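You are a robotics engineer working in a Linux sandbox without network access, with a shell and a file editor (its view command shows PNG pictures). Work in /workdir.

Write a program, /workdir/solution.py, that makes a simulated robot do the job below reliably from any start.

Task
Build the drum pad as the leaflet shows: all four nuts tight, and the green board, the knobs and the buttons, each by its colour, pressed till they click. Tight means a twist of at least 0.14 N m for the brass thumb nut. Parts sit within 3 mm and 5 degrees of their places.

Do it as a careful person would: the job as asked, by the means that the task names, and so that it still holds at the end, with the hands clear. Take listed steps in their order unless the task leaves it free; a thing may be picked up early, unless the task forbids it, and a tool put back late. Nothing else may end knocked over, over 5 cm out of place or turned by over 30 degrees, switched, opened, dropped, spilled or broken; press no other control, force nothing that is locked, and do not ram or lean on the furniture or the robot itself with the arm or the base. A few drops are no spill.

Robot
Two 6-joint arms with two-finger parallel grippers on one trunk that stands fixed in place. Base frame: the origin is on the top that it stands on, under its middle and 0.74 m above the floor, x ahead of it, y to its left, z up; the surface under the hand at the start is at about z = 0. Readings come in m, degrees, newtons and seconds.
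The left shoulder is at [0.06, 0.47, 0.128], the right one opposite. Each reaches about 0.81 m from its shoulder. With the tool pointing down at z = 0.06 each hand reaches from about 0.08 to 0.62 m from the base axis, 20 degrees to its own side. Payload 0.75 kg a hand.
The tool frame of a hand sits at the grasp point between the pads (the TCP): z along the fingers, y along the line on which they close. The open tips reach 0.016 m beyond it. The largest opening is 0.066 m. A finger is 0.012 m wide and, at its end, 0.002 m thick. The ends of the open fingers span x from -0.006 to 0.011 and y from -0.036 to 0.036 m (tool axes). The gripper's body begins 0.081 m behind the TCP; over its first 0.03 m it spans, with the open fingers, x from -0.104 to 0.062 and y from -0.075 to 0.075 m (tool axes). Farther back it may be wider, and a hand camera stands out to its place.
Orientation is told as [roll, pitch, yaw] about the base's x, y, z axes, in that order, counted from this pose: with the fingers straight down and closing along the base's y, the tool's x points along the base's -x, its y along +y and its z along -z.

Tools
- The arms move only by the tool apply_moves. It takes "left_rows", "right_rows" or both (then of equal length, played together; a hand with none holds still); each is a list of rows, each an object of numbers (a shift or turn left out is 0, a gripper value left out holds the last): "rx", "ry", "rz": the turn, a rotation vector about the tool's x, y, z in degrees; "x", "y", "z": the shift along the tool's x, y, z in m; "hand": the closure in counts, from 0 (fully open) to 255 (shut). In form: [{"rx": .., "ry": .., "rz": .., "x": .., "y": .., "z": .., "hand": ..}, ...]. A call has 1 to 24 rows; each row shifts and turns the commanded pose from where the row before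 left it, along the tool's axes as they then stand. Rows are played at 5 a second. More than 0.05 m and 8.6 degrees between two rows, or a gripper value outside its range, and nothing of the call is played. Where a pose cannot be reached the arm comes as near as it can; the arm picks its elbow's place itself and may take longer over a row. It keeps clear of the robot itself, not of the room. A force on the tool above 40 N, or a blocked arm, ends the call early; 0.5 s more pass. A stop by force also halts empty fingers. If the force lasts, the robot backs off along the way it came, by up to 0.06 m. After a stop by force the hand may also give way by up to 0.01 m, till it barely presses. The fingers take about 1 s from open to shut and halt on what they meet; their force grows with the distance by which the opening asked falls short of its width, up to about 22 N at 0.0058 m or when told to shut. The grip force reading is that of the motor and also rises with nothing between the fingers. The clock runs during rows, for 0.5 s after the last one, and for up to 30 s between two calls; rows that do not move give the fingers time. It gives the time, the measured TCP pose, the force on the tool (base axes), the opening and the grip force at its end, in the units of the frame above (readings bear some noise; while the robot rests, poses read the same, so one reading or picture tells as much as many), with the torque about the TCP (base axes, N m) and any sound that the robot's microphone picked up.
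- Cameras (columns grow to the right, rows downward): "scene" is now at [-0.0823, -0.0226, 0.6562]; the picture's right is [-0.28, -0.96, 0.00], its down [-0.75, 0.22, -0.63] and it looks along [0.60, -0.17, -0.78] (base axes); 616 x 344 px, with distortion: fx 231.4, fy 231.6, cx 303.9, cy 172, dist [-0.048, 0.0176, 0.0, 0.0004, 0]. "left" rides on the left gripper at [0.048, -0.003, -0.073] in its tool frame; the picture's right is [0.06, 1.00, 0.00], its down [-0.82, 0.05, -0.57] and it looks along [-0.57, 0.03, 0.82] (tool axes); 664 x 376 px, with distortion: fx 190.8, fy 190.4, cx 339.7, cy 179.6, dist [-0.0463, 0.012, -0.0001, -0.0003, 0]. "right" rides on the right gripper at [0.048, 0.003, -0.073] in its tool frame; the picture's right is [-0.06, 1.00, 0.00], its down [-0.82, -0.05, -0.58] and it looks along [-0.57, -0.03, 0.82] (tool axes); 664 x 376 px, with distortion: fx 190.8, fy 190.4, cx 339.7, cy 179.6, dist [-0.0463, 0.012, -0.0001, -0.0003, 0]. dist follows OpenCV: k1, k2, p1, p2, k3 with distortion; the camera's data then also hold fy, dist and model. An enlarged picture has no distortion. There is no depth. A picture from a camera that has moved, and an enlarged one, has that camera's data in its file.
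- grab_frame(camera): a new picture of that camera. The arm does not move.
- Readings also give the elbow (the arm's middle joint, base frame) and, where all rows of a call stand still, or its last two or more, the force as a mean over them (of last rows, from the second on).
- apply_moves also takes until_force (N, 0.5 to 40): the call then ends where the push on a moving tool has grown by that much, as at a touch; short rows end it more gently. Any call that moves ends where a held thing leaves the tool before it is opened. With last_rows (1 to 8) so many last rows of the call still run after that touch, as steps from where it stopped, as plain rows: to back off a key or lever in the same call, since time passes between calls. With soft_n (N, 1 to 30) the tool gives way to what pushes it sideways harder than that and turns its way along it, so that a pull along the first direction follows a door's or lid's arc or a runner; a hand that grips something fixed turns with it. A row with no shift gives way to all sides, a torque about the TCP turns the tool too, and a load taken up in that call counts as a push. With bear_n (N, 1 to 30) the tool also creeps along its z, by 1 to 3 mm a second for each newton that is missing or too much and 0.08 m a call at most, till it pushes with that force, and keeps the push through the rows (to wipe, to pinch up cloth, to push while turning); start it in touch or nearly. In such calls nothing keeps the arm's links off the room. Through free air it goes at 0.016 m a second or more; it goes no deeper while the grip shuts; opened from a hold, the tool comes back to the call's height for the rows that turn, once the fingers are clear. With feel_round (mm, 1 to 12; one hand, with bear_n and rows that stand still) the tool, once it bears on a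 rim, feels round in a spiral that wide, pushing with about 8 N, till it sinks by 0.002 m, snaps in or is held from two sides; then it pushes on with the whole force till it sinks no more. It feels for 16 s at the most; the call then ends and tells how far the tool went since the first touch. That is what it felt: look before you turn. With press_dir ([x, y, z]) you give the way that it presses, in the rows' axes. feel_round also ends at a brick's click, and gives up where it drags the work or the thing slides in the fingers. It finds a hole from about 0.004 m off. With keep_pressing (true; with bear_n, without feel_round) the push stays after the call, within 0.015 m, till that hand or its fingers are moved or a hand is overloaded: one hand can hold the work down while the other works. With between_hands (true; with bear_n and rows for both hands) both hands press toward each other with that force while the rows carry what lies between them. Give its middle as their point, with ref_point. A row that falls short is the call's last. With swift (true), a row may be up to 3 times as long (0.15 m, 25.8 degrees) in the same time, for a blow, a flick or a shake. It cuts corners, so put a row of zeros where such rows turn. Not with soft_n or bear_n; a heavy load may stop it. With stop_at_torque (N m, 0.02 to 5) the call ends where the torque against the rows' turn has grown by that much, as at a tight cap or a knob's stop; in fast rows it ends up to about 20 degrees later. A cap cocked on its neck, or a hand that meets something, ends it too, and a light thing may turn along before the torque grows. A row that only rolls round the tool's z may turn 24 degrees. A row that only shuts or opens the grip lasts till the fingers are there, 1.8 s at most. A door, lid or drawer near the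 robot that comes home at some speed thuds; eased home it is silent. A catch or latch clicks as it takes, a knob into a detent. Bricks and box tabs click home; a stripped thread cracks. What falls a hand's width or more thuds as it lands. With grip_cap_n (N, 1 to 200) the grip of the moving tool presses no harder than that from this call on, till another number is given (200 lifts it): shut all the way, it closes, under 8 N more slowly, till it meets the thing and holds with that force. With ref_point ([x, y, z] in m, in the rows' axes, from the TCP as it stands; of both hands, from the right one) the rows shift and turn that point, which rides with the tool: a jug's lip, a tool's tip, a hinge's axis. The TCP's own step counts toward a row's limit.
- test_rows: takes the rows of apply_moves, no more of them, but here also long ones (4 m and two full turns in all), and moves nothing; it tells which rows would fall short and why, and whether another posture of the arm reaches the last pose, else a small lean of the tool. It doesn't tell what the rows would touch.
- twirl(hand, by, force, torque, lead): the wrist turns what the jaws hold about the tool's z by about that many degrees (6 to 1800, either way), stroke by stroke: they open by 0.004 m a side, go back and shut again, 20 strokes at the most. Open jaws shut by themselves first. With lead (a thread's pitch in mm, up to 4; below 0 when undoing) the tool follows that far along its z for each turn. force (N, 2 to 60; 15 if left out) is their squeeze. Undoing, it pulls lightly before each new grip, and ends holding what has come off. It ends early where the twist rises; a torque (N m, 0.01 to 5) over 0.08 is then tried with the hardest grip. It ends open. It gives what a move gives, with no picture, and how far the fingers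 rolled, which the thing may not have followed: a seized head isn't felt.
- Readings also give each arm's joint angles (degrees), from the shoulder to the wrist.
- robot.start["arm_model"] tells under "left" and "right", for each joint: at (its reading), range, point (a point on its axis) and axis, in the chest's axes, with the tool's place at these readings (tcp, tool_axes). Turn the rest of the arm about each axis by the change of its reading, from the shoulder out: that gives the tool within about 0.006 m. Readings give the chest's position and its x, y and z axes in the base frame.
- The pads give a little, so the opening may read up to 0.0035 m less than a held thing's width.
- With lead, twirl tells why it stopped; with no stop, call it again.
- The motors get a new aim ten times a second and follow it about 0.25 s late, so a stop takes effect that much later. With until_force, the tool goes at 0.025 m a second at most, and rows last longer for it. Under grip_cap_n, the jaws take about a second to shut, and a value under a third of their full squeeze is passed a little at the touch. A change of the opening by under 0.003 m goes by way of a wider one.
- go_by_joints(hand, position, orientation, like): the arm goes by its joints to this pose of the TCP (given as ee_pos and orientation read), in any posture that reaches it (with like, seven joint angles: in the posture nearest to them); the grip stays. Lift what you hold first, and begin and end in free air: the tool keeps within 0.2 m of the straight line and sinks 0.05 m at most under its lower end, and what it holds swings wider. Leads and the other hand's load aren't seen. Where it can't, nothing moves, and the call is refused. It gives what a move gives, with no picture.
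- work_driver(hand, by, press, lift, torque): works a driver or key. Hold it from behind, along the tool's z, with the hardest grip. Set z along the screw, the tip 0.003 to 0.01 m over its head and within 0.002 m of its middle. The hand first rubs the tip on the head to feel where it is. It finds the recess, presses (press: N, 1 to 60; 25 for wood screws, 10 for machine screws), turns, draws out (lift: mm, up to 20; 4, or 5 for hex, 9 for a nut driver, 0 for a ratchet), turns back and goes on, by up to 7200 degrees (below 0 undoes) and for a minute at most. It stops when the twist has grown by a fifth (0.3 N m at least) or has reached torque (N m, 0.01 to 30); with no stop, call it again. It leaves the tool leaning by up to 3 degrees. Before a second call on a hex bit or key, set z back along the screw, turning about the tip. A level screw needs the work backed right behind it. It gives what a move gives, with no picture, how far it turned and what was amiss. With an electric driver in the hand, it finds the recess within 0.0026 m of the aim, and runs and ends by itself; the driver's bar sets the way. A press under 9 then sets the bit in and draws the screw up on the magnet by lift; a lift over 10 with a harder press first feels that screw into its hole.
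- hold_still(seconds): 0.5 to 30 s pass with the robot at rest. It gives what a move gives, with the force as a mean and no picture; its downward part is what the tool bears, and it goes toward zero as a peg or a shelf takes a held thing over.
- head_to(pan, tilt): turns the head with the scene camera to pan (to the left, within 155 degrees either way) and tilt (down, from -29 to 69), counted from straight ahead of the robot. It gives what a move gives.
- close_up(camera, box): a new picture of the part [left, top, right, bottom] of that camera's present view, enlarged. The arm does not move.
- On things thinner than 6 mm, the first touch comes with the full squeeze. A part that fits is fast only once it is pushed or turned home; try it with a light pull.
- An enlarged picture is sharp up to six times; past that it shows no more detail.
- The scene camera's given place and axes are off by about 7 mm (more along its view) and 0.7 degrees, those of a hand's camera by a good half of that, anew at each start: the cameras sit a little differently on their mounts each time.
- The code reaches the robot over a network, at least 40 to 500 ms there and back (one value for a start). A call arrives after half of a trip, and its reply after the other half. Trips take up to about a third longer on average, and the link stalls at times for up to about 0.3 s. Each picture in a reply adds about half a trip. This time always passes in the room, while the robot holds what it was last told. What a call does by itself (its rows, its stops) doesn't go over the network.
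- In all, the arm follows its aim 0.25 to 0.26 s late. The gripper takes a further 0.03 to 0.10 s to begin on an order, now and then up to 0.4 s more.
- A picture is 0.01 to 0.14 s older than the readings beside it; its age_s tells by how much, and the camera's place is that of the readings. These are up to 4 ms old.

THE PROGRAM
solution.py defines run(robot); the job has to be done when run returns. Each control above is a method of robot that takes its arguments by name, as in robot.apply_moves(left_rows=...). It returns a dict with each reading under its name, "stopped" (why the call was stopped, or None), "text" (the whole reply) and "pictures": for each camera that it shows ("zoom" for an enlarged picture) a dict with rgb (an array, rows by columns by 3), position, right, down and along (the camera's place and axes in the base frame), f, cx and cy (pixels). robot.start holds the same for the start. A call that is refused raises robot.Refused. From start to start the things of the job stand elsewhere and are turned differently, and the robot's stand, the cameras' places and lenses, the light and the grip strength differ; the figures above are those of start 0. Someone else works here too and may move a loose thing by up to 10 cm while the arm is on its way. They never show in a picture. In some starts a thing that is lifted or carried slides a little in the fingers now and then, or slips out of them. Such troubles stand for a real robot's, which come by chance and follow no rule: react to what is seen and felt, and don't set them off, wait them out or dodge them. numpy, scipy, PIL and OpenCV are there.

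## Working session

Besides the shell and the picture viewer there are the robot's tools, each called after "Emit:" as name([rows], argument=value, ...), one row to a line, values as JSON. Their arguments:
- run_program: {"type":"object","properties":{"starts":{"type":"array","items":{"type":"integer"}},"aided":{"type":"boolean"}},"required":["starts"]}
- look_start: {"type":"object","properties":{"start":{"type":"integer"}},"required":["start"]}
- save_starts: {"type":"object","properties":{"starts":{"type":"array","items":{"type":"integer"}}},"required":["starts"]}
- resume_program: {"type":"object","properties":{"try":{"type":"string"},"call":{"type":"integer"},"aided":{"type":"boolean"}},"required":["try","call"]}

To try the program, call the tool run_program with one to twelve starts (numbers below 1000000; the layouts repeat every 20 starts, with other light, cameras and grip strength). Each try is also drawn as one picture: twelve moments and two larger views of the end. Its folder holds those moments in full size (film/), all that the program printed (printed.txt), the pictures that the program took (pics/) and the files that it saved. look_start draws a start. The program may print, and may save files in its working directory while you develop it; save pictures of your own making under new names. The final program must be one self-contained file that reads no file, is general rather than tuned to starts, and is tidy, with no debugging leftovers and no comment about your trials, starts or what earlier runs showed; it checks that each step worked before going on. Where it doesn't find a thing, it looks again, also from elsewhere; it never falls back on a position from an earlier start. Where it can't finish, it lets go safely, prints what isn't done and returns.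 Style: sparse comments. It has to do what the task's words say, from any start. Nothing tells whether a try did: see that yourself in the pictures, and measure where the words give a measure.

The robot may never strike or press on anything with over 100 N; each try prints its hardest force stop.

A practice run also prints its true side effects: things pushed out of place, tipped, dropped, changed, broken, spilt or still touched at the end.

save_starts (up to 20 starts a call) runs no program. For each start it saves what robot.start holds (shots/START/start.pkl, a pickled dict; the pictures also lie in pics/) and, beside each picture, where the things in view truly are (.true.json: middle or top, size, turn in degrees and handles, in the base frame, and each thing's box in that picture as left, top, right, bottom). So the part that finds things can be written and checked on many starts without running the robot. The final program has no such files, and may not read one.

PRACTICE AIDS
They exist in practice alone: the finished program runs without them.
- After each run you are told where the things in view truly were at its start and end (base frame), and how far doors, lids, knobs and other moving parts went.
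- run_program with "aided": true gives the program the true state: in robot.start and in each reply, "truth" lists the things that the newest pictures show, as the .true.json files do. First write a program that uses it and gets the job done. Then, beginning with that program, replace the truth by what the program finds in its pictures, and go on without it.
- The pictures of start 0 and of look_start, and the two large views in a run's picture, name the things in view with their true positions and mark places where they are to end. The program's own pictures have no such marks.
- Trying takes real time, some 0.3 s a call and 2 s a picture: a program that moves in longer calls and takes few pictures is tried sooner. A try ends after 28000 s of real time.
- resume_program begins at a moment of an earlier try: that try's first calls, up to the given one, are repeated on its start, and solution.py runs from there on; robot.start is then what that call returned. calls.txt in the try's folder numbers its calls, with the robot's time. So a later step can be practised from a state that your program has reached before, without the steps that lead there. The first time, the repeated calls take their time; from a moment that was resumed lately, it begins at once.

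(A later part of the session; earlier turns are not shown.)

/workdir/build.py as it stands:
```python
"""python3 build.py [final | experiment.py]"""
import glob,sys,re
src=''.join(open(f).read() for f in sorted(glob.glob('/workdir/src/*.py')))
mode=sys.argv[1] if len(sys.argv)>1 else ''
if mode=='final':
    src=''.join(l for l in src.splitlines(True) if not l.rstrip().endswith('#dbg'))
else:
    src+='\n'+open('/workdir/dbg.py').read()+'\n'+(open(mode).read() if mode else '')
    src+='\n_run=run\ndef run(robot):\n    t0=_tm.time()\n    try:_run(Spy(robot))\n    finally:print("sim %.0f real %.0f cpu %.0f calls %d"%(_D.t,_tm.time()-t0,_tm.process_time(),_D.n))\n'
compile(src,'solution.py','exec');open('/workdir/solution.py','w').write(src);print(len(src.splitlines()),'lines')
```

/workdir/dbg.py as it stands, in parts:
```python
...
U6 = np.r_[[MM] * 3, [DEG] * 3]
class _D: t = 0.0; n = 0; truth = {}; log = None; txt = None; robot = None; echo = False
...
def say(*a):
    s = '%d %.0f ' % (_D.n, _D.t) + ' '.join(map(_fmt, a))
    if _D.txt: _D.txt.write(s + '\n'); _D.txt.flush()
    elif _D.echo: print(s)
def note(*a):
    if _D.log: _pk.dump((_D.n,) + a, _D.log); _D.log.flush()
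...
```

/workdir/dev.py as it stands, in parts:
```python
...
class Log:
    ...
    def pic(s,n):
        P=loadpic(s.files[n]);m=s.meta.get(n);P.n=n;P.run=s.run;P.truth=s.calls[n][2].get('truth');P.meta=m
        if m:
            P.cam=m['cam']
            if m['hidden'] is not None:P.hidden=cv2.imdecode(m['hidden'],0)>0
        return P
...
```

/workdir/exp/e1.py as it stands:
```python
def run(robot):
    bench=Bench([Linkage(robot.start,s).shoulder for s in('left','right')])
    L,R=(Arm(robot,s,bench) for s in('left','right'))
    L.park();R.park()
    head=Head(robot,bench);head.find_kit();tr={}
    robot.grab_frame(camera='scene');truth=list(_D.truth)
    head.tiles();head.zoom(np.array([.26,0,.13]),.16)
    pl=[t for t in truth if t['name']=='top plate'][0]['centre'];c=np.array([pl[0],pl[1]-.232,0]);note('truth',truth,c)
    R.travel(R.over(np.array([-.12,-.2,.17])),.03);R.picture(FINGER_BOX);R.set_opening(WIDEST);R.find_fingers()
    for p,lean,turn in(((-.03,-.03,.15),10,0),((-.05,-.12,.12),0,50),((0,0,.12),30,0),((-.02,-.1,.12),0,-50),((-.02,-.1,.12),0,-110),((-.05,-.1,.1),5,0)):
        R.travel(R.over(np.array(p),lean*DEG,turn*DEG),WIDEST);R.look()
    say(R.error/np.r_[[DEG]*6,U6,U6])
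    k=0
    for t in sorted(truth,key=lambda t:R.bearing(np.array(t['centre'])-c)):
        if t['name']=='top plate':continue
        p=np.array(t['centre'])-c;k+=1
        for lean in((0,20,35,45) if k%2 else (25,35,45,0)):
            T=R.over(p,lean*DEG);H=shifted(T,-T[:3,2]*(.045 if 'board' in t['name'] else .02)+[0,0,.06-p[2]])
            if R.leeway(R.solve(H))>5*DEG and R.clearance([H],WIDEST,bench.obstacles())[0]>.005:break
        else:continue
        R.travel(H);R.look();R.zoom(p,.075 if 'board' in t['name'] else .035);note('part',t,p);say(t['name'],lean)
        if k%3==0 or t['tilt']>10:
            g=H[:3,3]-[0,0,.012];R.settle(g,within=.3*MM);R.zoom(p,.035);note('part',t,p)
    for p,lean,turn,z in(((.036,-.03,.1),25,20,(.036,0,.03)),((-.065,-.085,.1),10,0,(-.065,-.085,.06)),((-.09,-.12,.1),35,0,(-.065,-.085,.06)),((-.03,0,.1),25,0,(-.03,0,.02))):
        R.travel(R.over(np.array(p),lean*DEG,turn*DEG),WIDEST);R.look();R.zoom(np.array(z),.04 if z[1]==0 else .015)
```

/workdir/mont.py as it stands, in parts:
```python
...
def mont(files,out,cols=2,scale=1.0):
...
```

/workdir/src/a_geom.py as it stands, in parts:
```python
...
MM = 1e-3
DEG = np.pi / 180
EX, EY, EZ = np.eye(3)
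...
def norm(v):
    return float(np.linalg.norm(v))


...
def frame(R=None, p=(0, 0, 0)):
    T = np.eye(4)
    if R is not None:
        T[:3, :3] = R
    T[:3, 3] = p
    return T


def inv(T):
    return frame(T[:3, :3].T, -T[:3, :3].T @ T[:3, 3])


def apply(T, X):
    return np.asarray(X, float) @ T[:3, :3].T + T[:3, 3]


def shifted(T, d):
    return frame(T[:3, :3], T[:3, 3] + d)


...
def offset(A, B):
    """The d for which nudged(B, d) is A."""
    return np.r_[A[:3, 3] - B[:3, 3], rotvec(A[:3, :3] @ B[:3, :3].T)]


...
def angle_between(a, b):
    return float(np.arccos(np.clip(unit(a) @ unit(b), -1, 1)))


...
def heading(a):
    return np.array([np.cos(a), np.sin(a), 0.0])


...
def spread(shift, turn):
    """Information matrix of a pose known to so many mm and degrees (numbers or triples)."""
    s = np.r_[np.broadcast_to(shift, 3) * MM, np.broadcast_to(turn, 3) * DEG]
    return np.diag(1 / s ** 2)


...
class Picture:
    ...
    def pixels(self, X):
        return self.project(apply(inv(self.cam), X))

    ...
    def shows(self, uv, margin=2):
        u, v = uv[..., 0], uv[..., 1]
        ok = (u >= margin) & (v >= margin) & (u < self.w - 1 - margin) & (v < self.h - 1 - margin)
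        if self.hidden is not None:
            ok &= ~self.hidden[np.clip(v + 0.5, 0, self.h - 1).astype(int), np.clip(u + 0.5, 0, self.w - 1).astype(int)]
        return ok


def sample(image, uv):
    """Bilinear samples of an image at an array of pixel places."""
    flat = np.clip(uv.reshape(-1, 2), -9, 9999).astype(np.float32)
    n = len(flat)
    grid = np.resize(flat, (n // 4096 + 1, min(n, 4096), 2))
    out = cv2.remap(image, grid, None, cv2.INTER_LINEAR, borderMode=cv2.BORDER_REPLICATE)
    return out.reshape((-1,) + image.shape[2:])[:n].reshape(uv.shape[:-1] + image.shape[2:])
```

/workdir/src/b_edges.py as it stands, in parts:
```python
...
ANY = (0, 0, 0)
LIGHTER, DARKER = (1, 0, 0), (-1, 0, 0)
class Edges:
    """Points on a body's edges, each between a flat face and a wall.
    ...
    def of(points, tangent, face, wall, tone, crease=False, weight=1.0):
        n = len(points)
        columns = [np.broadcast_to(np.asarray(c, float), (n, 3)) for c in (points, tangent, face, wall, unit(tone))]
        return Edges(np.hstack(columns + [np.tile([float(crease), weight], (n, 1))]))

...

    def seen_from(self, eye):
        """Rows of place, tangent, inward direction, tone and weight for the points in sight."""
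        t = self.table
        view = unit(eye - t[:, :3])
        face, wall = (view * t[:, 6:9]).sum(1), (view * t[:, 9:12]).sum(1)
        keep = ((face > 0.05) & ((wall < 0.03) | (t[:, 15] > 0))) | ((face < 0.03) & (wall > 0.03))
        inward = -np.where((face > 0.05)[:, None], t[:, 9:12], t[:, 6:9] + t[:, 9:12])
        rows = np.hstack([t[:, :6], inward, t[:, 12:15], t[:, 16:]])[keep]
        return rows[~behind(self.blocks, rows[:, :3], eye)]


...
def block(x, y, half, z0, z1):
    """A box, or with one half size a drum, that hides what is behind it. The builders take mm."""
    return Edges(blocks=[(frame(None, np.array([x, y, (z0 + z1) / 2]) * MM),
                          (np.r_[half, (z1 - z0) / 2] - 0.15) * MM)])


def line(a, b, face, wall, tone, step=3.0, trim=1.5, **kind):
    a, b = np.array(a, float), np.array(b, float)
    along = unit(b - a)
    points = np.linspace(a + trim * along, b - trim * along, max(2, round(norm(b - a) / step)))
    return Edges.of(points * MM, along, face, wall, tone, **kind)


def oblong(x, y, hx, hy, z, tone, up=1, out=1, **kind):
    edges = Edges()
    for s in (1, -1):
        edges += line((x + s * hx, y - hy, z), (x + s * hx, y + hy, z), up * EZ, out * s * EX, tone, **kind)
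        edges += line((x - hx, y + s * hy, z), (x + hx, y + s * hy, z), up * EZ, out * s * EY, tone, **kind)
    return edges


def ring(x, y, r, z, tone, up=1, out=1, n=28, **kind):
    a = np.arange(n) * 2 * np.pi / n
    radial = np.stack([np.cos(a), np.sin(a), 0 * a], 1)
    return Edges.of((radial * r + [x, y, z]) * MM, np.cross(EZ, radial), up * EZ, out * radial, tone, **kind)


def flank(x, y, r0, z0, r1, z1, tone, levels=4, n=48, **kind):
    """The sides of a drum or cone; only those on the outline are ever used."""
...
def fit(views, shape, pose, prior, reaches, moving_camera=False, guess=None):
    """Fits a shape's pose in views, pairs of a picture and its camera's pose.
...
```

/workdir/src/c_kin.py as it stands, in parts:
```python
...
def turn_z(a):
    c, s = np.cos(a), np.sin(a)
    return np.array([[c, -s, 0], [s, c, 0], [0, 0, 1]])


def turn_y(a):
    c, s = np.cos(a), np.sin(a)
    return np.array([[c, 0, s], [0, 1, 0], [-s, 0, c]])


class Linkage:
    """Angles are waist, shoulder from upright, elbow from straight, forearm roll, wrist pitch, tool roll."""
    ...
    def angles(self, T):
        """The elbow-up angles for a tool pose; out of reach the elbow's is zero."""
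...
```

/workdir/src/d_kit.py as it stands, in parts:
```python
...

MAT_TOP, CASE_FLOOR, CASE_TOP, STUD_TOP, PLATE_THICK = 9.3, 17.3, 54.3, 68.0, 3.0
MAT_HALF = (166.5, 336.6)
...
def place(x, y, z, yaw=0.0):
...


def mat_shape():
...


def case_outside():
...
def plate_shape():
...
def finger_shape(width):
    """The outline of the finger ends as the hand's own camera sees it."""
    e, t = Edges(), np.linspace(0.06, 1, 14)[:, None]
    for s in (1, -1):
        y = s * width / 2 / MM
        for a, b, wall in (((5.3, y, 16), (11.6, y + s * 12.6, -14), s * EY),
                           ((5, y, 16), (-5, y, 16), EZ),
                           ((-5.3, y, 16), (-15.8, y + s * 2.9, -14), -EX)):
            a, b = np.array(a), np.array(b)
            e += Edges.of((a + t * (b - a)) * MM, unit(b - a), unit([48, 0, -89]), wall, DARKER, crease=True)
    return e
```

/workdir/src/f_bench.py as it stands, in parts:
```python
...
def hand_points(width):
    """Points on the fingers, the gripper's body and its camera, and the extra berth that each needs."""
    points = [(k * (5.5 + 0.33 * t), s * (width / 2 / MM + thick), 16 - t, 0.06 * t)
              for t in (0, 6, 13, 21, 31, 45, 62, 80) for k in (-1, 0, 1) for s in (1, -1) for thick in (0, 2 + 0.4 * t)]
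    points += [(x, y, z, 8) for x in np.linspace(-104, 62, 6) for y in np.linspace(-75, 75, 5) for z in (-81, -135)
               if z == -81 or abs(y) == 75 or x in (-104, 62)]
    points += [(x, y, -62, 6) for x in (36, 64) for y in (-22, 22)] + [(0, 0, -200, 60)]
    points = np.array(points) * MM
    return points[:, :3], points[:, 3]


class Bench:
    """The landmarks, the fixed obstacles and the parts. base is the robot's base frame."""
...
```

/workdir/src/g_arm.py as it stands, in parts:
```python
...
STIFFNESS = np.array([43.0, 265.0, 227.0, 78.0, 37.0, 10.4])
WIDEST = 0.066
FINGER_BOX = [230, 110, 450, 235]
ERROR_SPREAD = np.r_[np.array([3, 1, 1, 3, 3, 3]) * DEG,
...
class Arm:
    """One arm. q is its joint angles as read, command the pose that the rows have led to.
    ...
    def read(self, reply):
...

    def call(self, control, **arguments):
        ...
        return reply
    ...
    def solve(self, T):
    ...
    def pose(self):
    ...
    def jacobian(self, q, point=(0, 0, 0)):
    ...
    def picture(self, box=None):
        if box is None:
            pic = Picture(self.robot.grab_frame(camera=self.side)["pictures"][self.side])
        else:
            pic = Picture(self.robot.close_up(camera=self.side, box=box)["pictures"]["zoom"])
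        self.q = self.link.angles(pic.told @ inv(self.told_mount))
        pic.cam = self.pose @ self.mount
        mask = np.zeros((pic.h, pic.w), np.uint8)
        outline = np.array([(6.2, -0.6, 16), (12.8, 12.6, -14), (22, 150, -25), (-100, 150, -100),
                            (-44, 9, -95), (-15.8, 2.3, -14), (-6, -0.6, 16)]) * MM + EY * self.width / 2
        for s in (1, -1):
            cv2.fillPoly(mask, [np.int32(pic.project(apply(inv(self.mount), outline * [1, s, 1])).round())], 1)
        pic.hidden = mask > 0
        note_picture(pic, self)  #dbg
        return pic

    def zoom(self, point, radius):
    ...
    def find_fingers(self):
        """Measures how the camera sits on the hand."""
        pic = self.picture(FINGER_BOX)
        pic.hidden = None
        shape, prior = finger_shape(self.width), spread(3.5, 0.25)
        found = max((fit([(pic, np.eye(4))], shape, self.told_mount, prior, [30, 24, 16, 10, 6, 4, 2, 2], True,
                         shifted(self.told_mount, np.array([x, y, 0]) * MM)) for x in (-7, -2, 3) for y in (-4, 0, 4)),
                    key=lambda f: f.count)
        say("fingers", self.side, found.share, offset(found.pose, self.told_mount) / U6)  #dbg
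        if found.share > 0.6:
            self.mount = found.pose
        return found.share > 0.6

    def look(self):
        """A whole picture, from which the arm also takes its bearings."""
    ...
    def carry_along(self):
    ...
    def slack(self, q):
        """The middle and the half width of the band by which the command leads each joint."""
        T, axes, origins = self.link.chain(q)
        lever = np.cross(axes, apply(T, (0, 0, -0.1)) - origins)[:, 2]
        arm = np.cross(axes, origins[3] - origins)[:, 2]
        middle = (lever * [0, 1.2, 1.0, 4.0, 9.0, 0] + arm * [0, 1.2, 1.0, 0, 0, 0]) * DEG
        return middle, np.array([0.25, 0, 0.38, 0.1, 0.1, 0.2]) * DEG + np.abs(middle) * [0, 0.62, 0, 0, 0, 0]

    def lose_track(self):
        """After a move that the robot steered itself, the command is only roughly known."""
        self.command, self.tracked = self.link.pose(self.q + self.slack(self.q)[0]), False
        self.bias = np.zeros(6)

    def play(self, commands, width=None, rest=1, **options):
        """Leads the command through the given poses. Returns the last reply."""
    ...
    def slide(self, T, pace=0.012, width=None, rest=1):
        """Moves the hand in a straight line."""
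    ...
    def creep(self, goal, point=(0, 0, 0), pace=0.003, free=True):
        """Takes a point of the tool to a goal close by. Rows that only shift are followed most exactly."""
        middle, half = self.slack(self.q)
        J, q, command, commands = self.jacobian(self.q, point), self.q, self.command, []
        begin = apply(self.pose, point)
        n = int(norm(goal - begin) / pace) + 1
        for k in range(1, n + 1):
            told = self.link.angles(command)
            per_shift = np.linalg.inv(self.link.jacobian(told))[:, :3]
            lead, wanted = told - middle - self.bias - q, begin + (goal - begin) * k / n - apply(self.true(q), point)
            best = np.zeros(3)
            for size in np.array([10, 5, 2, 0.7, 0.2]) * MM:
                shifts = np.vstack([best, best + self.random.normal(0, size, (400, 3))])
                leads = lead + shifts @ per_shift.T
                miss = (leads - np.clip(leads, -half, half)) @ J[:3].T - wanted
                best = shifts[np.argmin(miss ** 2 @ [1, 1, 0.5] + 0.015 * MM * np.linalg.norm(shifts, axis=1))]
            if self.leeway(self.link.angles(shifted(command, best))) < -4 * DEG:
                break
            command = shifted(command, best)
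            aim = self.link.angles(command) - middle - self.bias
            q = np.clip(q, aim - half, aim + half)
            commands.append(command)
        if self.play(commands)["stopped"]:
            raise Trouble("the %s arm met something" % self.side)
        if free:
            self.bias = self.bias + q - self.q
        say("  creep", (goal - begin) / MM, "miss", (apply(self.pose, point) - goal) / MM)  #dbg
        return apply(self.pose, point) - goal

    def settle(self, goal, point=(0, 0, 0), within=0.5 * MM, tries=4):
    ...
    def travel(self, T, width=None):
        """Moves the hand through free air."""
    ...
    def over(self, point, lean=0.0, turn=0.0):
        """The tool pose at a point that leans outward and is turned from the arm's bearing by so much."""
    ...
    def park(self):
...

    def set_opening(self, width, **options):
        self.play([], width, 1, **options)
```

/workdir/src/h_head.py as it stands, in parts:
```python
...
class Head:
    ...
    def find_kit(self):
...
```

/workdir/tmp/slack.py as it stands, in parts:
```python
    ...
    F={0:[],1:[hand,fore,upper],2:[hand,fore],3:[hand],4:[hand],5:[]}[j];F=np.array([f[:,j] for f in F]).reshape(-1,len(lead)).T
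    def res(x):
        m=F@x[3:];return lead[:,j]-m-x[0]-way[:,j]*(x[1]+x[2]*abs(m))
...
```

View /workdir/tmp/a.png

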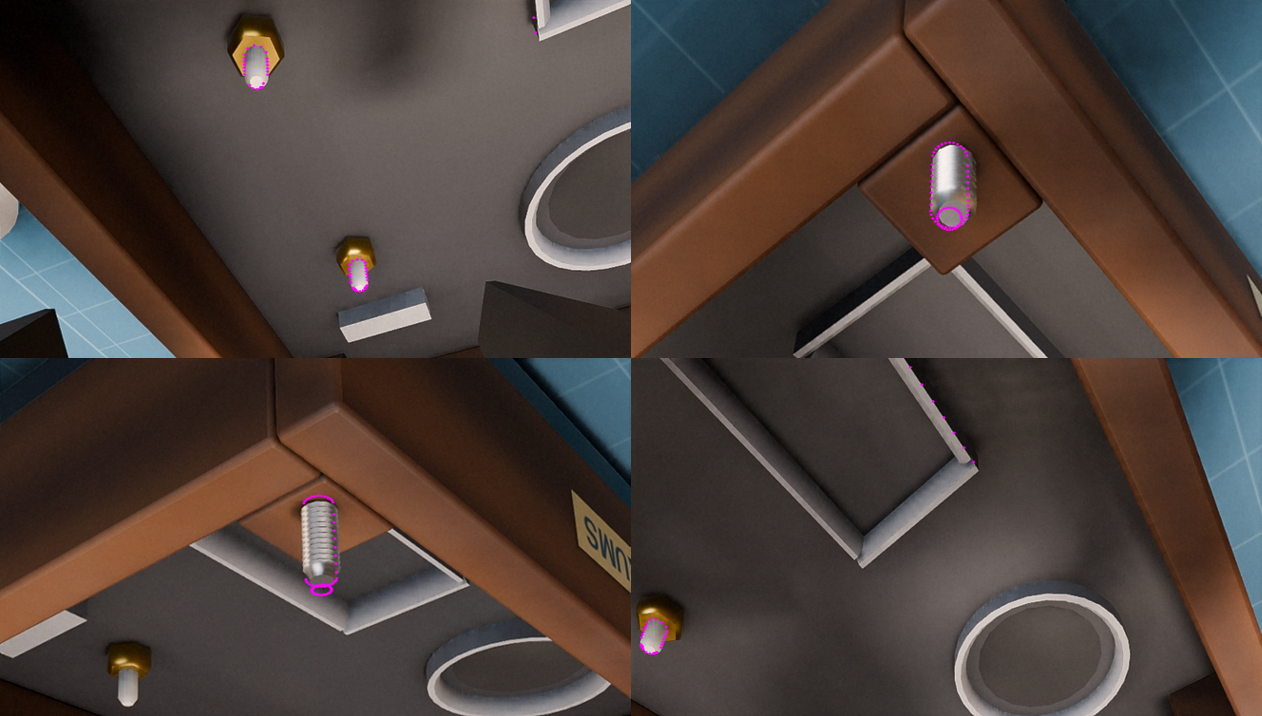

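```bash
cd /workdir; python3 - <<'E'
p='/workdir/src/d_kit.py';s=open(p).read()
s=s.replace("9.3, 17.3, 54.3, 68.0, 3.0","9.3, 20.3, 54.3, 66.3, 3.0")
s=s.replace('''(((5.3, y, 16), (11.6, y + s * 12.6, -14), s * EY),
                           ((5, y, 16), (-5, y, 16), EZ),
                           ((-5.3, y, 16), (-15.8, y + s * 2.9, -14), -EX))''','''(((9.0, y, 16), (15.3, y + s * 12.6, -14), s * EY),
                           ((8.7, y, 16), (-1.3, y, 16), EZ),
                           ((-1.6, y, 16), (-12.1, y + s * 2.9, -14), -EX))''')
open(p,'w').write(s)
p='/workdir/src/g_arm.py';s=open(p).read()
s=s.replace('''[(6.2, -0.6, 16), (12.8, 12.6, -14), (22, 150, -25), (-100, 150, -100),
                            (-44, 9, -95), (-15.8, 2.3, -14), (-6, -0.6, 16)]''','''[(9.9, -0.6, 16), (16.5, 12.6, -14), (26, 150, -25), (-100, 150, -100),
                            (-40, 9, -95), (-12.1, 2.3, -14), (-2.3, -0.6, 16)]''')
s=s.replace("for x in (-7, -2, 3)","for x in (-4, 1, 6)")
s=s.replace('''        if self.play(commands)["stopped"]:''','''        if self.play(commands, rest=2)["stopped"]:''')
a=s.index("        lever = np.cross(axes, apply(T, (0, 0, -0.1))");b=s.index("    def lose_track")
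s=s[:a]+'''        ends = np.array([origins[1], origins[2], origins[3], T[:3, 3]])
        levers = np.cross(axes[:, None], np.diff(ends, axis=0))[..., 2]
        middle = (levers * SAG).sum(1)
        return middle, np.array([0.25, 0.05, 0.22, 0.08, 0.1, 0.18]) * DEG + np.abs(middle) * [0, 0.58, 0.36, 0.3, 0.3, 0]

'''+s[b:]
s=s.replace("WIDEST = 0.066\n","SAG = np.array([[0, 0, 0], [2.4, 2.3, 0.9], [0, 2.0, 0.5], [0, 0, 4.0], [0, 0, 3.0], [0, 0, 0]]) * DEG\nWIDEST = 0.066\n")
open(p,'w').write(s)
p='/workdir/src/f_bench.py';s=open(p).read()
s=s.replace('''    points = [(k * (5.5 + 0.33 * t), s * (width / 2 / MM + thick), 16 - t, 0.06 * t)
              for t in (0, 6, 13, 21, 31, 45, 62, 80) for k in (-1, 0, 1) for s in (1, -1) for thick in (0, 2 + 0.4 * t)]''','''    points = [(x, s * (width / 2 / MM + thick), 16 - t, 0.05 * t) for t in (0, 6, 13, 21, 31, 45, 62, 80)
              for x in (-2 - 0.35 * t, 3.7, 9.5 + 0.2 * t) for s in (1, -1) for thick in (0, 2 + 0.4 * t)]''')
open(p,'w').write(s)
p='/workdir/src/b_edges.py';s=open(p).read()
s=s.replace('''def ring(x, y, r''','''def cuboid(x, y, hx, hy, z0, z1, tone):
    edges = oblong(x, y, hx, hy, z1, tone, crease=True) + oblong(x, y, hx, hy, z0, tone, up=-1)
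    for s in (1, -1):
        for t in (1, -1):
            edges += line((x + s * hx, y + t * hy, z0), (x + s * hx, y + t * hy, z1), s * EX, t * EY, tone)
    return edges + block(x, y, (hx, hy), z0, z1)


def ring(x, y, r''')
open(p,'w').write(s)
E
sed -i 's/def res(x):/def res(x):\n        x=x.copy();x[0]=0/' tmp/slack.py; python3 tmp/slack.py runs/009_* runs/008*
cat > tmp/col.py <<'E'
from parts import *
import shapes
def feats(rgb):
    return cv2.cvtColor(rgb.reshape(-1,1,3).astype(np.float32)/255,cv2.COLOR_RGB2Lab)[:,0]
canv={k:np.full((520,520,3),255,np.uint8) for k in('scene','zoom')}
COL={'yellow':(230,200,0),'red':(255,0,0),'green':(0,200,0),'blue':(0,0,255),'brass':(120,70,0),'block':(160,0,200),'encoder':(0,90,60),'wood':(255,170,170),'mat':(0,220,255),'rag':(120,120,120)}
def plot(k,name,lab):
    for L,a,b in lab:cv2.circle(canv[k],(int(260+a*3.3),int(260-b*3.3)),1,COL[name],-1)
rng=np.random.default_rng(0)
for r in sorted(glob.glob('/workdir/runs/00[89]_*')):
    L=Log(os.path.basename(r));truth,c=L.of('truth')[0][1:]
    for n in L.files:
        if n<10:continue
        P=L.pic(n);k='scene' if not P.meta['side'] else 'zoom'
        if L.calls[n][0]!='close_up':continue
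        def at(name,p,rad,m):
            X=p+rng.uniform(-1,1,(m,3))*rad;uv=P.pixels(X);uv=uv[P.shows(uv)]
            if len(uv):plot(k,name,sample(P.lab,uv))
        for t in P.truth or []:
            nm=t['name'].split()[0]
            if nm in COL and 'knob' not in t['name'] and 'lead' not in t['name']:at(nm,np.array(t['centre'])-c,.004 if nm=='brass' else .006 if 'button' in t['name'] else np.array([.015,.015,.003]),12)
        if k=='scene':
            at('mat',np.array([-.1,.2,.009]),np.array([.01,.1,0]),20);at('wood',np.array([.1,.25,0])-c,np.array([.05,.05,0]),30);at('rag',np.array([0,-.46,.02]),np.array([.06,.05,0]),60)
for im in canv.values():
    for v in range(-60,61,20):cv2.line(im,(int(260+v*3.3),0),(int(260+v*3.3),520),(200,200,200) if v else (0,0,0));cv2.line(im,(0,int(260+v*3.3)),(520,int(260+v*3.3)),(200,200,200) if v else (0,0,0))
mont([Image.fromarray(v) for v in canv.values()],'/workdir/tmp/a.png',2,1.3)
E
cd tmp; python3 col.py
```

```text
185 err [0.14 0.26 0.29 0.16 0.26 0.33] cart [0.85 1.09 1.74 0.22 0.24 0.19] [ 4.44  7.33 23.1   2.69  2.25  0.44]
0 [0.   0.23 0.3 ] rms 0.17 0.089
1 [0.   0.18 0.49 0.97 1.83 2.83] rms 0.187 0.121
2 [ 0.    0.58 -0.21  0.14  2.1 ] rms 0.268 0.158
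3 [ 0.    0.05 -0.53  6.49] rms 0.212 0.102
4 [0.   0.1  0.66 1.65] rms 0.242 0.148
5 [0.   0.15 0.3 ] rms 0.341 0.193
```

View /workdir/tmp/a.png

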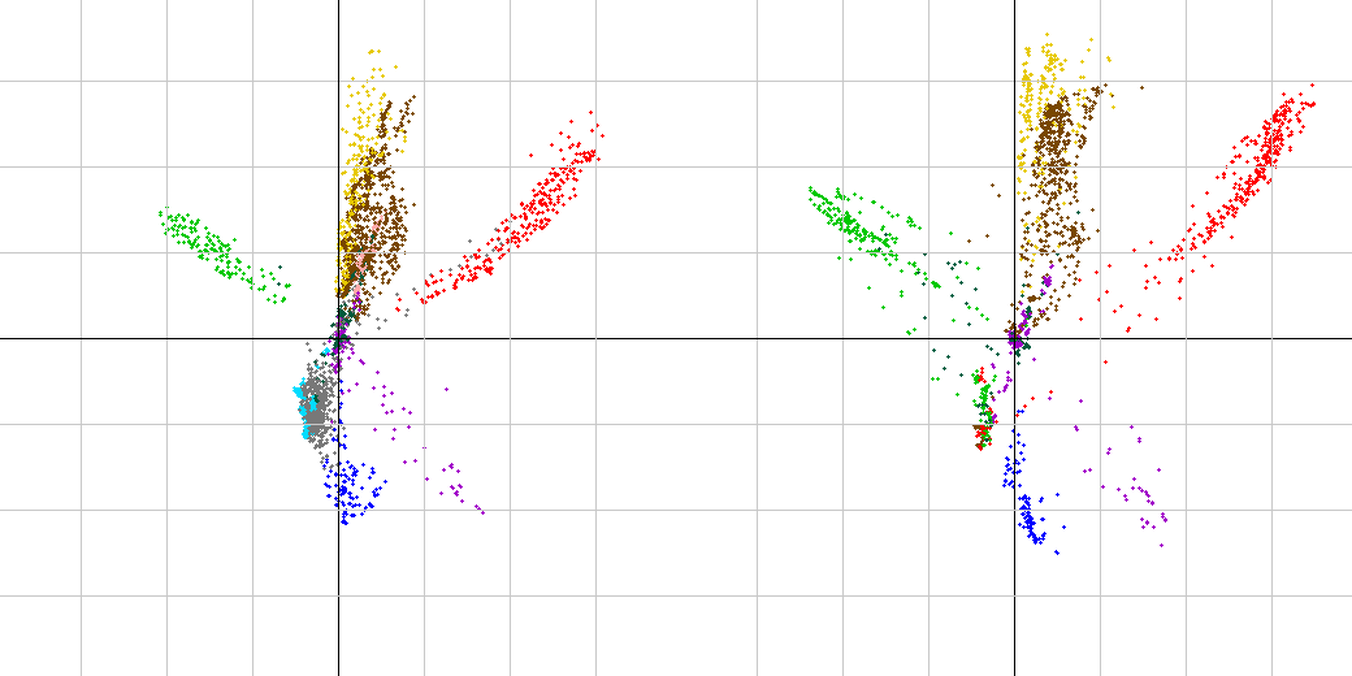

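```bash
cd /workdir; python3 - <<'E'
p='/workdir/src/g_arm.py';s=open(p).read()
s=s.replace("[2.4, 2.3, 0.9], [0, 2.0, 0.5], [0, 0, 4.0], [0, 0, 3.0]","[2.83, 1.83, 0.97], [0, 2.1, 0.15], [0, 0, 5.0], [0, 0, 2.0]")
s=s.replace("np.array([0.25, 0.05, 0.22, 0.08, 0.1, 0.18]) * DEG + np.abs(middle) * [0, 0.58, 0.36, 0.3, 0.3, 0]","np.array([0.22, 0.16, 0.43, 0.08, 0.12, 0.16]) * DEG + np.abs(middle) * [0, 0.49, 0, 0, 0, 0]")
s=s.replace('''    def set_opening(self, width, **options):
        self.play([], width, 1, **options)
''','''    def set_opening(self, width, **options):
        self.play([], width, 1, **options)

    def push(self, force, point=(0, 0, 0), pace=5.0, rest=1):
        """Bears on what the tool touches with so much more force, by the joints' springs."""
        begin = self.link.angles(self.command)
        change = self.jacobian(self.q, point)[:3].T @ force / STIFFNESS
        n = int(norm(force) / pace) + 1
        return self.play([self.link.pose(begin + change * k / n) for k in range(1, n + 1)], rest=rest)
''')
open(p,'w').write(s)
p='/workdir/src/b_edges.py';s=open(p).read()
s=s.replace('''    def seen_from(self, eye):''','''    def plain(self):
        """The same edges, with no hue asked of them."""
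        table = self.table.copy()
        table[table[:, 13:15].any(1), 12:15] = 0
        return Edges(table, self.blocks)

    def seen_from(self, eye):''')
open(p,'w').write(s)
E
cat > src/e_parts.py <<'E'


# ---------------------------------------------------------------- the loose parts, in mm

RED, GREEN, BLUE, YELLOW = (0, 1, 0.4), (-0.1, -1, 0.3), (-0.3, 0.2, -1), (0, -0.15, 1)
BRASS, PURPLE = (-0.35, 0, 1), (-0.3, 1, -0.6)


def button_shape(tone):
    e = ring(0, 0, 10.2, 0, tone, up=-1, crease=True) + ring(0, 0, 11.8, 2.7, tone, up=-1) + flank(0, 0, 11.8, 3, 11.8, 15, tone)
    e += ring(0, 0, 14.55, 16.1, tone, up=-1, crease=True) + flank(0, 0, 14.55, 17, 14.55, 22, tone, 2)
    e += ring(0, 0, 14.55, 22.85, tone) + ring(0, 0, 10.77, 24.3, DARKER, crease=True) + ring(0, 0, 10.25, 26.8, ANY)
    return e + block(0, 0, (10.2,), 0, 26.8) + block(0, 0, (11.8,), 2.7, 16.5) + block(0, 0, (14.55,), 16.1, 22.85)


def nut_shape():
    e = ring(0, 0, 5.8, 0, BRASS, up=-1, crease=True, n=20) + flank(0, 0, 5.8, 0, 5.8, 4, BRASS, 2)
    e += ring(0, 0, 10.66, 4.45, BRASS, up=-1, crease=True) + flank(0, 0, 10.66, 5, 10.66, 12, BRASS, 3)
    e += ring(0, 0, 10.66, 12.2, BRASS) + ring(0, 0, 10.15, 13, ANY, crease=True)
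    e += ring(0, 0, 3.38, 13, LIGHTER, out=-1, crease=True, n=14) + ring(0, 0, 2.8, 0, ANY, -1, -1, 14, crease=True)
    return e + block(0, 0, (5.8,), 0, 13) + block(0, 0, (10.66,), 4.45, 12.2)


def knob_shape():
    e = ring(0, 0, 10.46, 0, DARKER, up=-1) + flank(0, 0, 10.5, 0, 10.5, 16, DARKER, 5)
    return e + ring(0, 0, 9.23, 16.56, LIGHTER, crease=True) + block(0, 0, (10.4,), 0, 15) + block(0, 0, (9.2,), 0, 16.5)


def speaker_shape():
    e = ring(0, 0, 19.9, 0, ANY, up=-1, n=40) + ring(0, 0, 20.1, 2.46, ANY, n=40, crease=True)
    e += ring(0, 0, 11.06, 6.5, DARKER, up=-1) + flank(0, 0, 11.06, 7, 11.06, 15, DARKER) + ring(0, 0, 10.8, 15.53, ANY, crease=True)
    return e + block(0, 0, (10.9,), 0, 15.5) + block(0, 0, (19.9,), 0, 2.4)


def battery_shape():
    e = block(0, 0, (12.6, 23.6), 0.3, 16.1)
    for s in (1, -1):
        e += line((-12.6, s * 12.5, 16.5), (12.6, s * 12.5, 16.5), EZ, -s * EY, PURPLE, crease=True)
        for t in (1, -1):
            z = 8.25 + t * 7.9
            e += line((-12.6, s * 23.65, z), (12.6, s * 23.65, z), t * EZ, s * EY, PURPLE)
            e += line((s * 12.8, -12, z), (s * 12.8, 12, z), t * EZ, s * EX, ANY)
            e += line((t * 13.1, s * 12.5, 0), (t * 13.1, s * 12.5, 16.5), t * EX, -s * EY, PURPLE, crease=True)
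            e += line((t * 12.65, s * 23.65, 0), (t * 12.65, s * 23.65, 16.5), t * EX, s * EY, PURPLE)
            for end in (1, -1):
                e += line((s * 12.65, end * 12.5, z), (s * 12.65, end * 24, z), t * EZ, s * EX, PURPLE)
    return e


def board_shape():
    e = oblong(0, 0, 16.05, 66.1, 1.5, GREEN, trim=3) + oblong(0, 0, 16.05, 66.1, 0, GREEN, up=-1, trim=3)
    for s in (1, -1):
        e += ring(0, s * 31, 2.64, 1.5, ANY, out=-1, n=12) + cuboid(0, s * 52.1, 6.35, 6.4, 1.5, 8.8, ANY)
        e += flank(0, s * 52.1, 3, 16, 3, 41, ANY, 8) + ring(0, s * 52.1, 2.1, 42.6, ANY, n=10, crease=True)
        e += block(0, s * 52.1, (3,), 9, 42.6)
    return e + cuboid(0, 0, 9.84, 16.85, 1.5, 14.2, ANY) + block(0, 0, (16, 66), 0, 1.5)


class Kind:
    """A kind of part, with its origin in the middle of its underside.

    grips lists the width between the fingers, the hand's turn about the part (None: any) and the point held.
    rests lists the tilts at which it lies still; folds is how many turns of it look alike (0: all).
    """

    def __init__(self, name, shape, height, grips, rests=(0,), folds=0):
        self.name, self.shape, self.plain, self.rests, self.folds = name, shape, shape.plain(), rests, folds
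        self.grips = [(width * MM, turn, np.array(point) * MM) for width, turn, point in grips]
        self.middle = EZ * height / 2 * MM
        rim = np.array([heading(a) for a in np.arange(12) * 30 * DEG])
        box = np.array([(x, y, 0) for x in (-1, 0, 1) for y in np.linspace(-1, 1, 5)])
        self.corners = np.vstack([apply(B, (rim * half[0] if len(half) == 2 else box * half) + s * half[-1] * EZ)
                                  for B, half in shape.blocks for s in (1, -1)] + [2 * self.middle])
        self.radius = np.linalg.norm(self.corners - self.middle, axis=1).max()


BUTTONS = {colour: Kind(colour + " button", button_shape(tone), 28, [(29, None, (0, 0, 21))], (0, 78, 180))
           for colour, tone in (("yellow", YELLOW), ("green", GREEN), ("red", RED), ("blue", BLUE))}
NUT = Kind("nut", nut_shape(), 13, [(22, None, (0, 0, 8.5))], (0, 90, 180))
KNOB = Kind("knob", knob_shape(), 17, [(21, None, (0, 0, 10))], (0, 90, 180))
SPEAKER = Kind("speaker", speaker_shape(), 16, [(22, None, (0, 0, 12.5))])
BATTERY = Kind("battery", battery_shape(), 16.5, [(26, 90, (0, 0, 13.5)), (48, 0, (0, 0, 13.5))], (0, 90), 2)
BOARD = Kind("board", board_shape(), 43, [(20, 90, (0, 0, 9.5)), (34, 0, (0, 0, 9.5))], folds=2)
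PLATE = Kind("plate", plate_shape(), 15, [(21, 90, (30, 0, 10.5)), (51, 0, (30, 0, 10.5))], folds=1)


class Part:
    def __init__(self, kind, pose):
        self.kind, self.pose = kind, pose
        self.in_hand, self.placed = None, False

    @property
    def middle(self):
        return apply(self.pose, self.kind.middle)

    @property
    def tilt(self):
        return angle_between(self.pose[:3, 2], EZ)

    def blocks(self):
        return [(self.pose @ B, half) for B, half in self.kind.shape.blocks]
E
cat > exp/e2.py <<'E'
def truth_part(kind,name,c,k=0):
    t=[t for t in TR if name in t['name']][k];R=turn_z((t['yaw']+90)*DEG)
    return Part(kind,frame(R,np.array(t['centre'])-c-R@kind.middle))
def tr(name,c):
    return [(np.array(t['centre'])-c)/MM for t in _D.truth if name in t['name']],[(t['yaw'],t['tilt']) for t in _D.truth if name in t['name']]
def pick(arm,part,lean,pad=(3,0,12)):
    width,turn,point=part.kind.grips[0]
    def goal():
        p=apply(part.pose,point)
        if turn is None:return arm.over(p,lean*DEG)@frame(None,-np.array(pad)*MM)
        return min((part.pose@frame(turn_z((turn+a)*DEG)@turn_y(np.pi-lean*DEG),point)@frame(None,-np.array(pad)*MM) for a in(0,180)),key=lambda T:abs(arm.solve(T)[5]))
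    arm.travel(shifted(goal(),EZ*.045),min(WIDEST,width+.03));w=arm.look();z=arm.zoom(part.middle,part.kind.radius*1.2)
    f=fit([(z,z.cam)],part.kind.shape,part.pose,spread((3,3,.7),(.5,.5,3)),[16,12,8,5]);f=fit([(z,z.cam)],part.kind.plain,part.pose,spread((3,3,.7),(.5,.5,3)),[4,3,2,2],guess=f.pose)
    say('located',part.kind.name,f.share,offset(f.pose,part.pose)/U6);part.pose=f.pose
    T=goal();arm.slide(shifted(T,EZ*.003),width=width+.012,rest=2);say('  slid',offset(arm.pose,T)/U6);arm.settle(T[:3,3],within=.8*MM,tries=2)
    arm.set_opening(0);part.in_hand=inv(arm.pose)@part.pose;arm.held=part;say('closed',arm.width/MM,offset(arm.pose,T)/U6)
    arm.slide(shifted(arm.pose,EZ*.04));feel(arm)
def feel(arm):
    part=arm.held;z=arm.zoom(part.middle,part.kind.radius*1.1);pr=spread((2,1.,2),(2,6,2))
    f=fit([(z,arm.mount)],part.kind.shape,part.in_hand,pr,[16,12,8,5]);f=fit([(z,arm.mount)],part.kind.plain,part.in_hand,pr,[4,3,2,2],guess=f.pose)
    say('in hand',f.share,offset(f.pose,part.in_hand)/U6,apply(f.pose,part.kind.grips[0][2])/MM,arm.width/MM);part.in_hand=f.pose;arm.carry_along()
def put(arm,seat,entry,force):
    part=arm.held
    def goal(h):
        spins=np.arange(0,360,360/(part.kind.folds or 72))
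        return shifted(min((seat@frame(turn_z(a*DEG))@inv(part.in_hand) for a in spins),key=lambda T:abs(arm.solve(T)[5])),EZ*h*MM)
    say('q',arm.solve(goal(entry+15))/DEG)
    arm.travel(goal(entry+15));arm.look();feel(arm)
    arm.slide(goal(entry+5),pace=.006,rest=2);say('  slid',offset(arm.pose,goal(entry+5))/U6)
    p=part.in_hand[:3,3];arm.settle(seat[:3,3]+EZ*(entry+1.5)*MM,p);arm.zoom(part.middle,part.kind.radius*1.1)
    for h in(entry-2,entry/2-1,-3):arm.creep(seat[:3,3]+EZ*h*MM,p,free=False);say('    at',(part.pose-seat)[:3,3]/MM,arm.force)
    for i in range(force//6):arm.push(-EZ*6,p);say('    push',(part.pose-seat)[:3,3]/MM,arm.force)
    if force:arm.push(EZ*force,p,12)
    feel(arm);say('  ends',(part.pose-seat)[:3,3]/MM,part.tilt/DEG)
def release(arm):
    part=arm.held;arm.set_opening(arm.width+.011);arm.held=None;arm.slide(shifted(arm.pose,EZ*.05));arm.zoom(part.middle,part.kind.radius*1.3)
def setup(robot):
    global TR
    bench=Bench([Linkage(robot.start,s).shoulder for s in('left','right')])
    L,R=(Arm(robot,s,bench) for s in('left','right'))
    L.park();R.park()
    head=Head(robot,bench);head.find_kit()
    robot.grab_frame(camera='scene');TR=list(_D.truth)
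    pl=[t for t in TR if t['name']=='top plate'][0]['centre'];c=np.array([pl[0],pl[1]-.232,0]);note('truth',TR,c)
    for A,s in((L,-1),(R,1)):
        A.travel(A.over(np.array([-.12,-.15*s,.17])),WIDEST);A.find_fingers()
        for p,lean,turn in(((-.03,-.03*s,.15),10,0),((-.05,-.1*s,.12),0,50*s),((0,0,.12),30,0),((-.02,-.1*s,.12),0,-50*s)):
            A.travel(A.over(np.array(p),lean*DEG,turn*DEG));A.look()
        if A is L:A.park()
    return bench,L,R,head,c
def run(robot):
    bench,L,R,head,c=setup(robot)
    jobs=[(R,BOARD,'encoder board',0,20,place(36,0,27.3),8,30),(R,SPEAKER,'speaker',0,20,place(-30,40,20.3),6,0),(R,BATTERY,'battery',0,15,place(-30,-38,20.3),7,0),(L,PLATE,'top plate',0,20,place(0,0,54.3),13,6),
      (R,BUTTONS['green'],'green arcade',0,20,place(-5,0,41.2),16,30),(R,KNOB,'knob',0,15,place(36,-52,58),12,30),(R,NUT,'thumb nut',3,0,place(-65,-85,62),4.3,6)]
    parts=[truth_part(j[1],j[2],c,j[3]) for j in jobs];bench.parts=parts
    for (A,kind,name,k,lean,seat,entry,force),part in zip(jobs,parts):
        if A is L:R.park()
        pick(A,part,lean,(0,0,11) if kind is NUT else (3,0,12));put(A,seat,entry,force)
        if kind is NUT:
            for i in range(3):
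                r=A.call('twirl',hand=A.side,by=720,force=15,torque=.18,lead=.8);say('twirl',(A.pose[:3,3]-seat[:3,3])/MM,A.q/DEG);A.lose_track();A.zoom(seat[:3,3],.03);say(tr(name,c))
        release(A);say('TRUTH',name,tr(name,c))
        if A is L:L.park();bench.landmarks=mat_shape()+Edges(blocks=case_outside().blocks)+PLATE.shape.at(seat)
E
python3 build.py exp/e2.py
```

```text
1163 lines
```

Emit:
run_program(starts=[4,14], aided=true)

```text
start 4: the program ran to its end; ended at 524 s after 226 calls; force stops 0; side effects: none; picture: runs/010_start4/film.png
truly, at the start (base frame, m): block battery middle [0.37, -0.238, 0.017], turned 6.0 degrees; small loudspeaker middle [0.164, -0.096, 0.017], turned 28.0 degrees; top plate middle [0.29, 0.182, 0.029], turned -90.0 degrees; encoder board middle [0.425, -0.28, 0.038], turned -90.0 degrees; brass thumb nut middle [0.173, 0.051, 0.016], turned 102.0 degrees; brass thumb nut middle [0.131, -0.016, 0.016], turned -19.0 degrees; brass thumb nut middle [0.069, -0.058, 0.007], turned 42.0 degrees; brass thumb nut middle [0.091, -0.164, 0.007], turned -108.0 degrees; yellow arcade button middle [0.181, -0.264, 0.023], turned 30.0 degrees; green arcade button middle [0.211, -0.191, 0.023], turned -10.0 degrees; yellow arcade button middle [0.229, -0.351, 0.023], turned -90.0 degrees; red arcade button middle [0.229, -0.283, 0.023], turned -90.0 degrees; blue arcade button middle [0.028, -0.312, 0.014], turned 125.0 degrees; red arcade button middle [0.082, -0.25, 0.014], turned -93.0 degrees; encoder knob middle [0.318, -0.207, 0.018], turned -38.0 degrees; encoder knob middle [0.293, -0.295, 0.018], turned -90.0 degrees
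truly, at the end (base frame, m): block battery middle [0.261, -0.088, 0.029], turned 90.0 degrees; small loudspeaker middle [0.26, -0.01, 0.029], turned 24.0 degrees; top plate middle [0.291, -0.05, 0.063], turned -90.0 degrees; encoder board middle [0.326, -0.05, 0.05], turned -89.0 degrees; brass thumb nut middle [0.173, 0.051, 0.016], turned 102.0 degrees; brass thumb nut middle [0.131, -0.016, 0.016], turned -19.0 degrees; brass thumb nut middle [0.069, -0.058, 0.007], turned 42.0 degrees; brass thumb nut middle [0.225, -0.135, 0.069], turned -82.0 degrees; yellow arcade button middle [0.181, -0.264, 0.023], turned 30.0 degrees; green arcade button middle [0.286, -0.051, 0.057], turned -9.0 degrees; yellow arcade button middle [0.229, -0.351, 0.023], turned -90.0 degrees; red arcade button middle [0.229, -0.283, 0.023], turned -90.0 degrees; blue arcade button middle [0.028, -0.312, 0.014], turned 125.0 degrees; red arcade button middle [0.082, -0.25, 0.014], turned -93.0 degrees; encoder knob middle [0.293, -0.295, 0.018], turned -90.0 degrees; walnut case middle [0.29, -0.05, 0.038], turned -90.0 degrees
sim 524 real 845 cpu 6 calls 226

start 14: the program ran to its end; ended at 492 s after 227 calls; force stops 0; side effects: none; picture: runs/010_start14/film.png
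truly, at the start (base frame, m): block battery middle [0.364, -0.132, 0.017], turned -172.0 degrees; small loudspeaker middle [0.347, -0.26, 0.017], turned -85.0 degrees; top plate middle [0.34, 0.282, 0.029], turned -90.0 degrees; encoder board middle [0.491, -0.134, 0.038], turned 86.0 degrees; brass thumb nut middle [0.146, 0.179, 0.007], turned -96.0 degrees; brass thumb nut middle [0.211, 0.032, 0.016], turned -70.0 degrees; brass thumb nut middle [0.138, -0.08, 0.007], turned -4.0 degrees; brass thumb nut middle [0.174, -0.031, 0.016], turned 79.0 degrees; yellow arcade button middle [0.21, -0.23, 0.023], turned 110.0 degrees; green arcade button middle [0.289, -0.096, 0.023], turned -26.0 degrees; yellow arcade button middle [0.272, -0.265, 0.023], turned 171.0 degrees; red arcade button middle [0.267, -0.169, 0.023], turned -101.0 degrees; blue arcade button middle [0.111, -0.225, 0.014], turned 177.0 degrees; red arcade button middle [0.229, -0.083, 0.023], turned 169.0 degrees; encoder knob middle [0.37, -0.08, 0.018], turned -33.0 degrees; encoder knob middle [0.313, -0.169, 0.018], turned 106.0 degrees
truly, at the end (base frame, m): block battery middle [0.31, 0.012, 0.029], turned -90.0 degrees; small loudspeaker middle [0.422, -0.25, 0.017], turned -82.0 degrees; top plate middle [0.341, 0.05, 0.063], turned -90.0 degrees; encoder board middle [0.376, 0.05, 0.049], turned 91.0 degrees; brass thumb nut middle [0.146, 0.179, 0.007], turned -96.0 degrees; brass thumb nut middle [0.211, 0.032, 0.016], turned -70.0 degrees; brass thumb nut middle [0.138, -0.08, 0.007], turned -4.0 degrees; brass thumb nut middle [0.275, -0.035, 0.067], turned 28.0 degrees; yellow arcade button middle [0.21, -0.23, 0.023], turned 110.0 degrees; green arcade button middle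 [0.336, 0.05, 0.056], turned -20.0 degrees; yellow arcade button middle [0.272, -0.265, 0.023], turned 171.0 degrees; red arcade button middle [0.267, -0.169, 0.023], turned -101.0 degrees; blue arcade button middle [0.111, -0.225, 0.014], turned 177.0 degrees; red arcade button middle [0.229, -0.083, 0.023], turned 169.0 degrees; encoder knob middle [0.376, -0.002, 0.068], turned -22.0 degrees; encoder knob middle [0.313, -0.169, 0.018], turned 106.0 degrees
sim 492 real 815 cpu 6 calls 227
```

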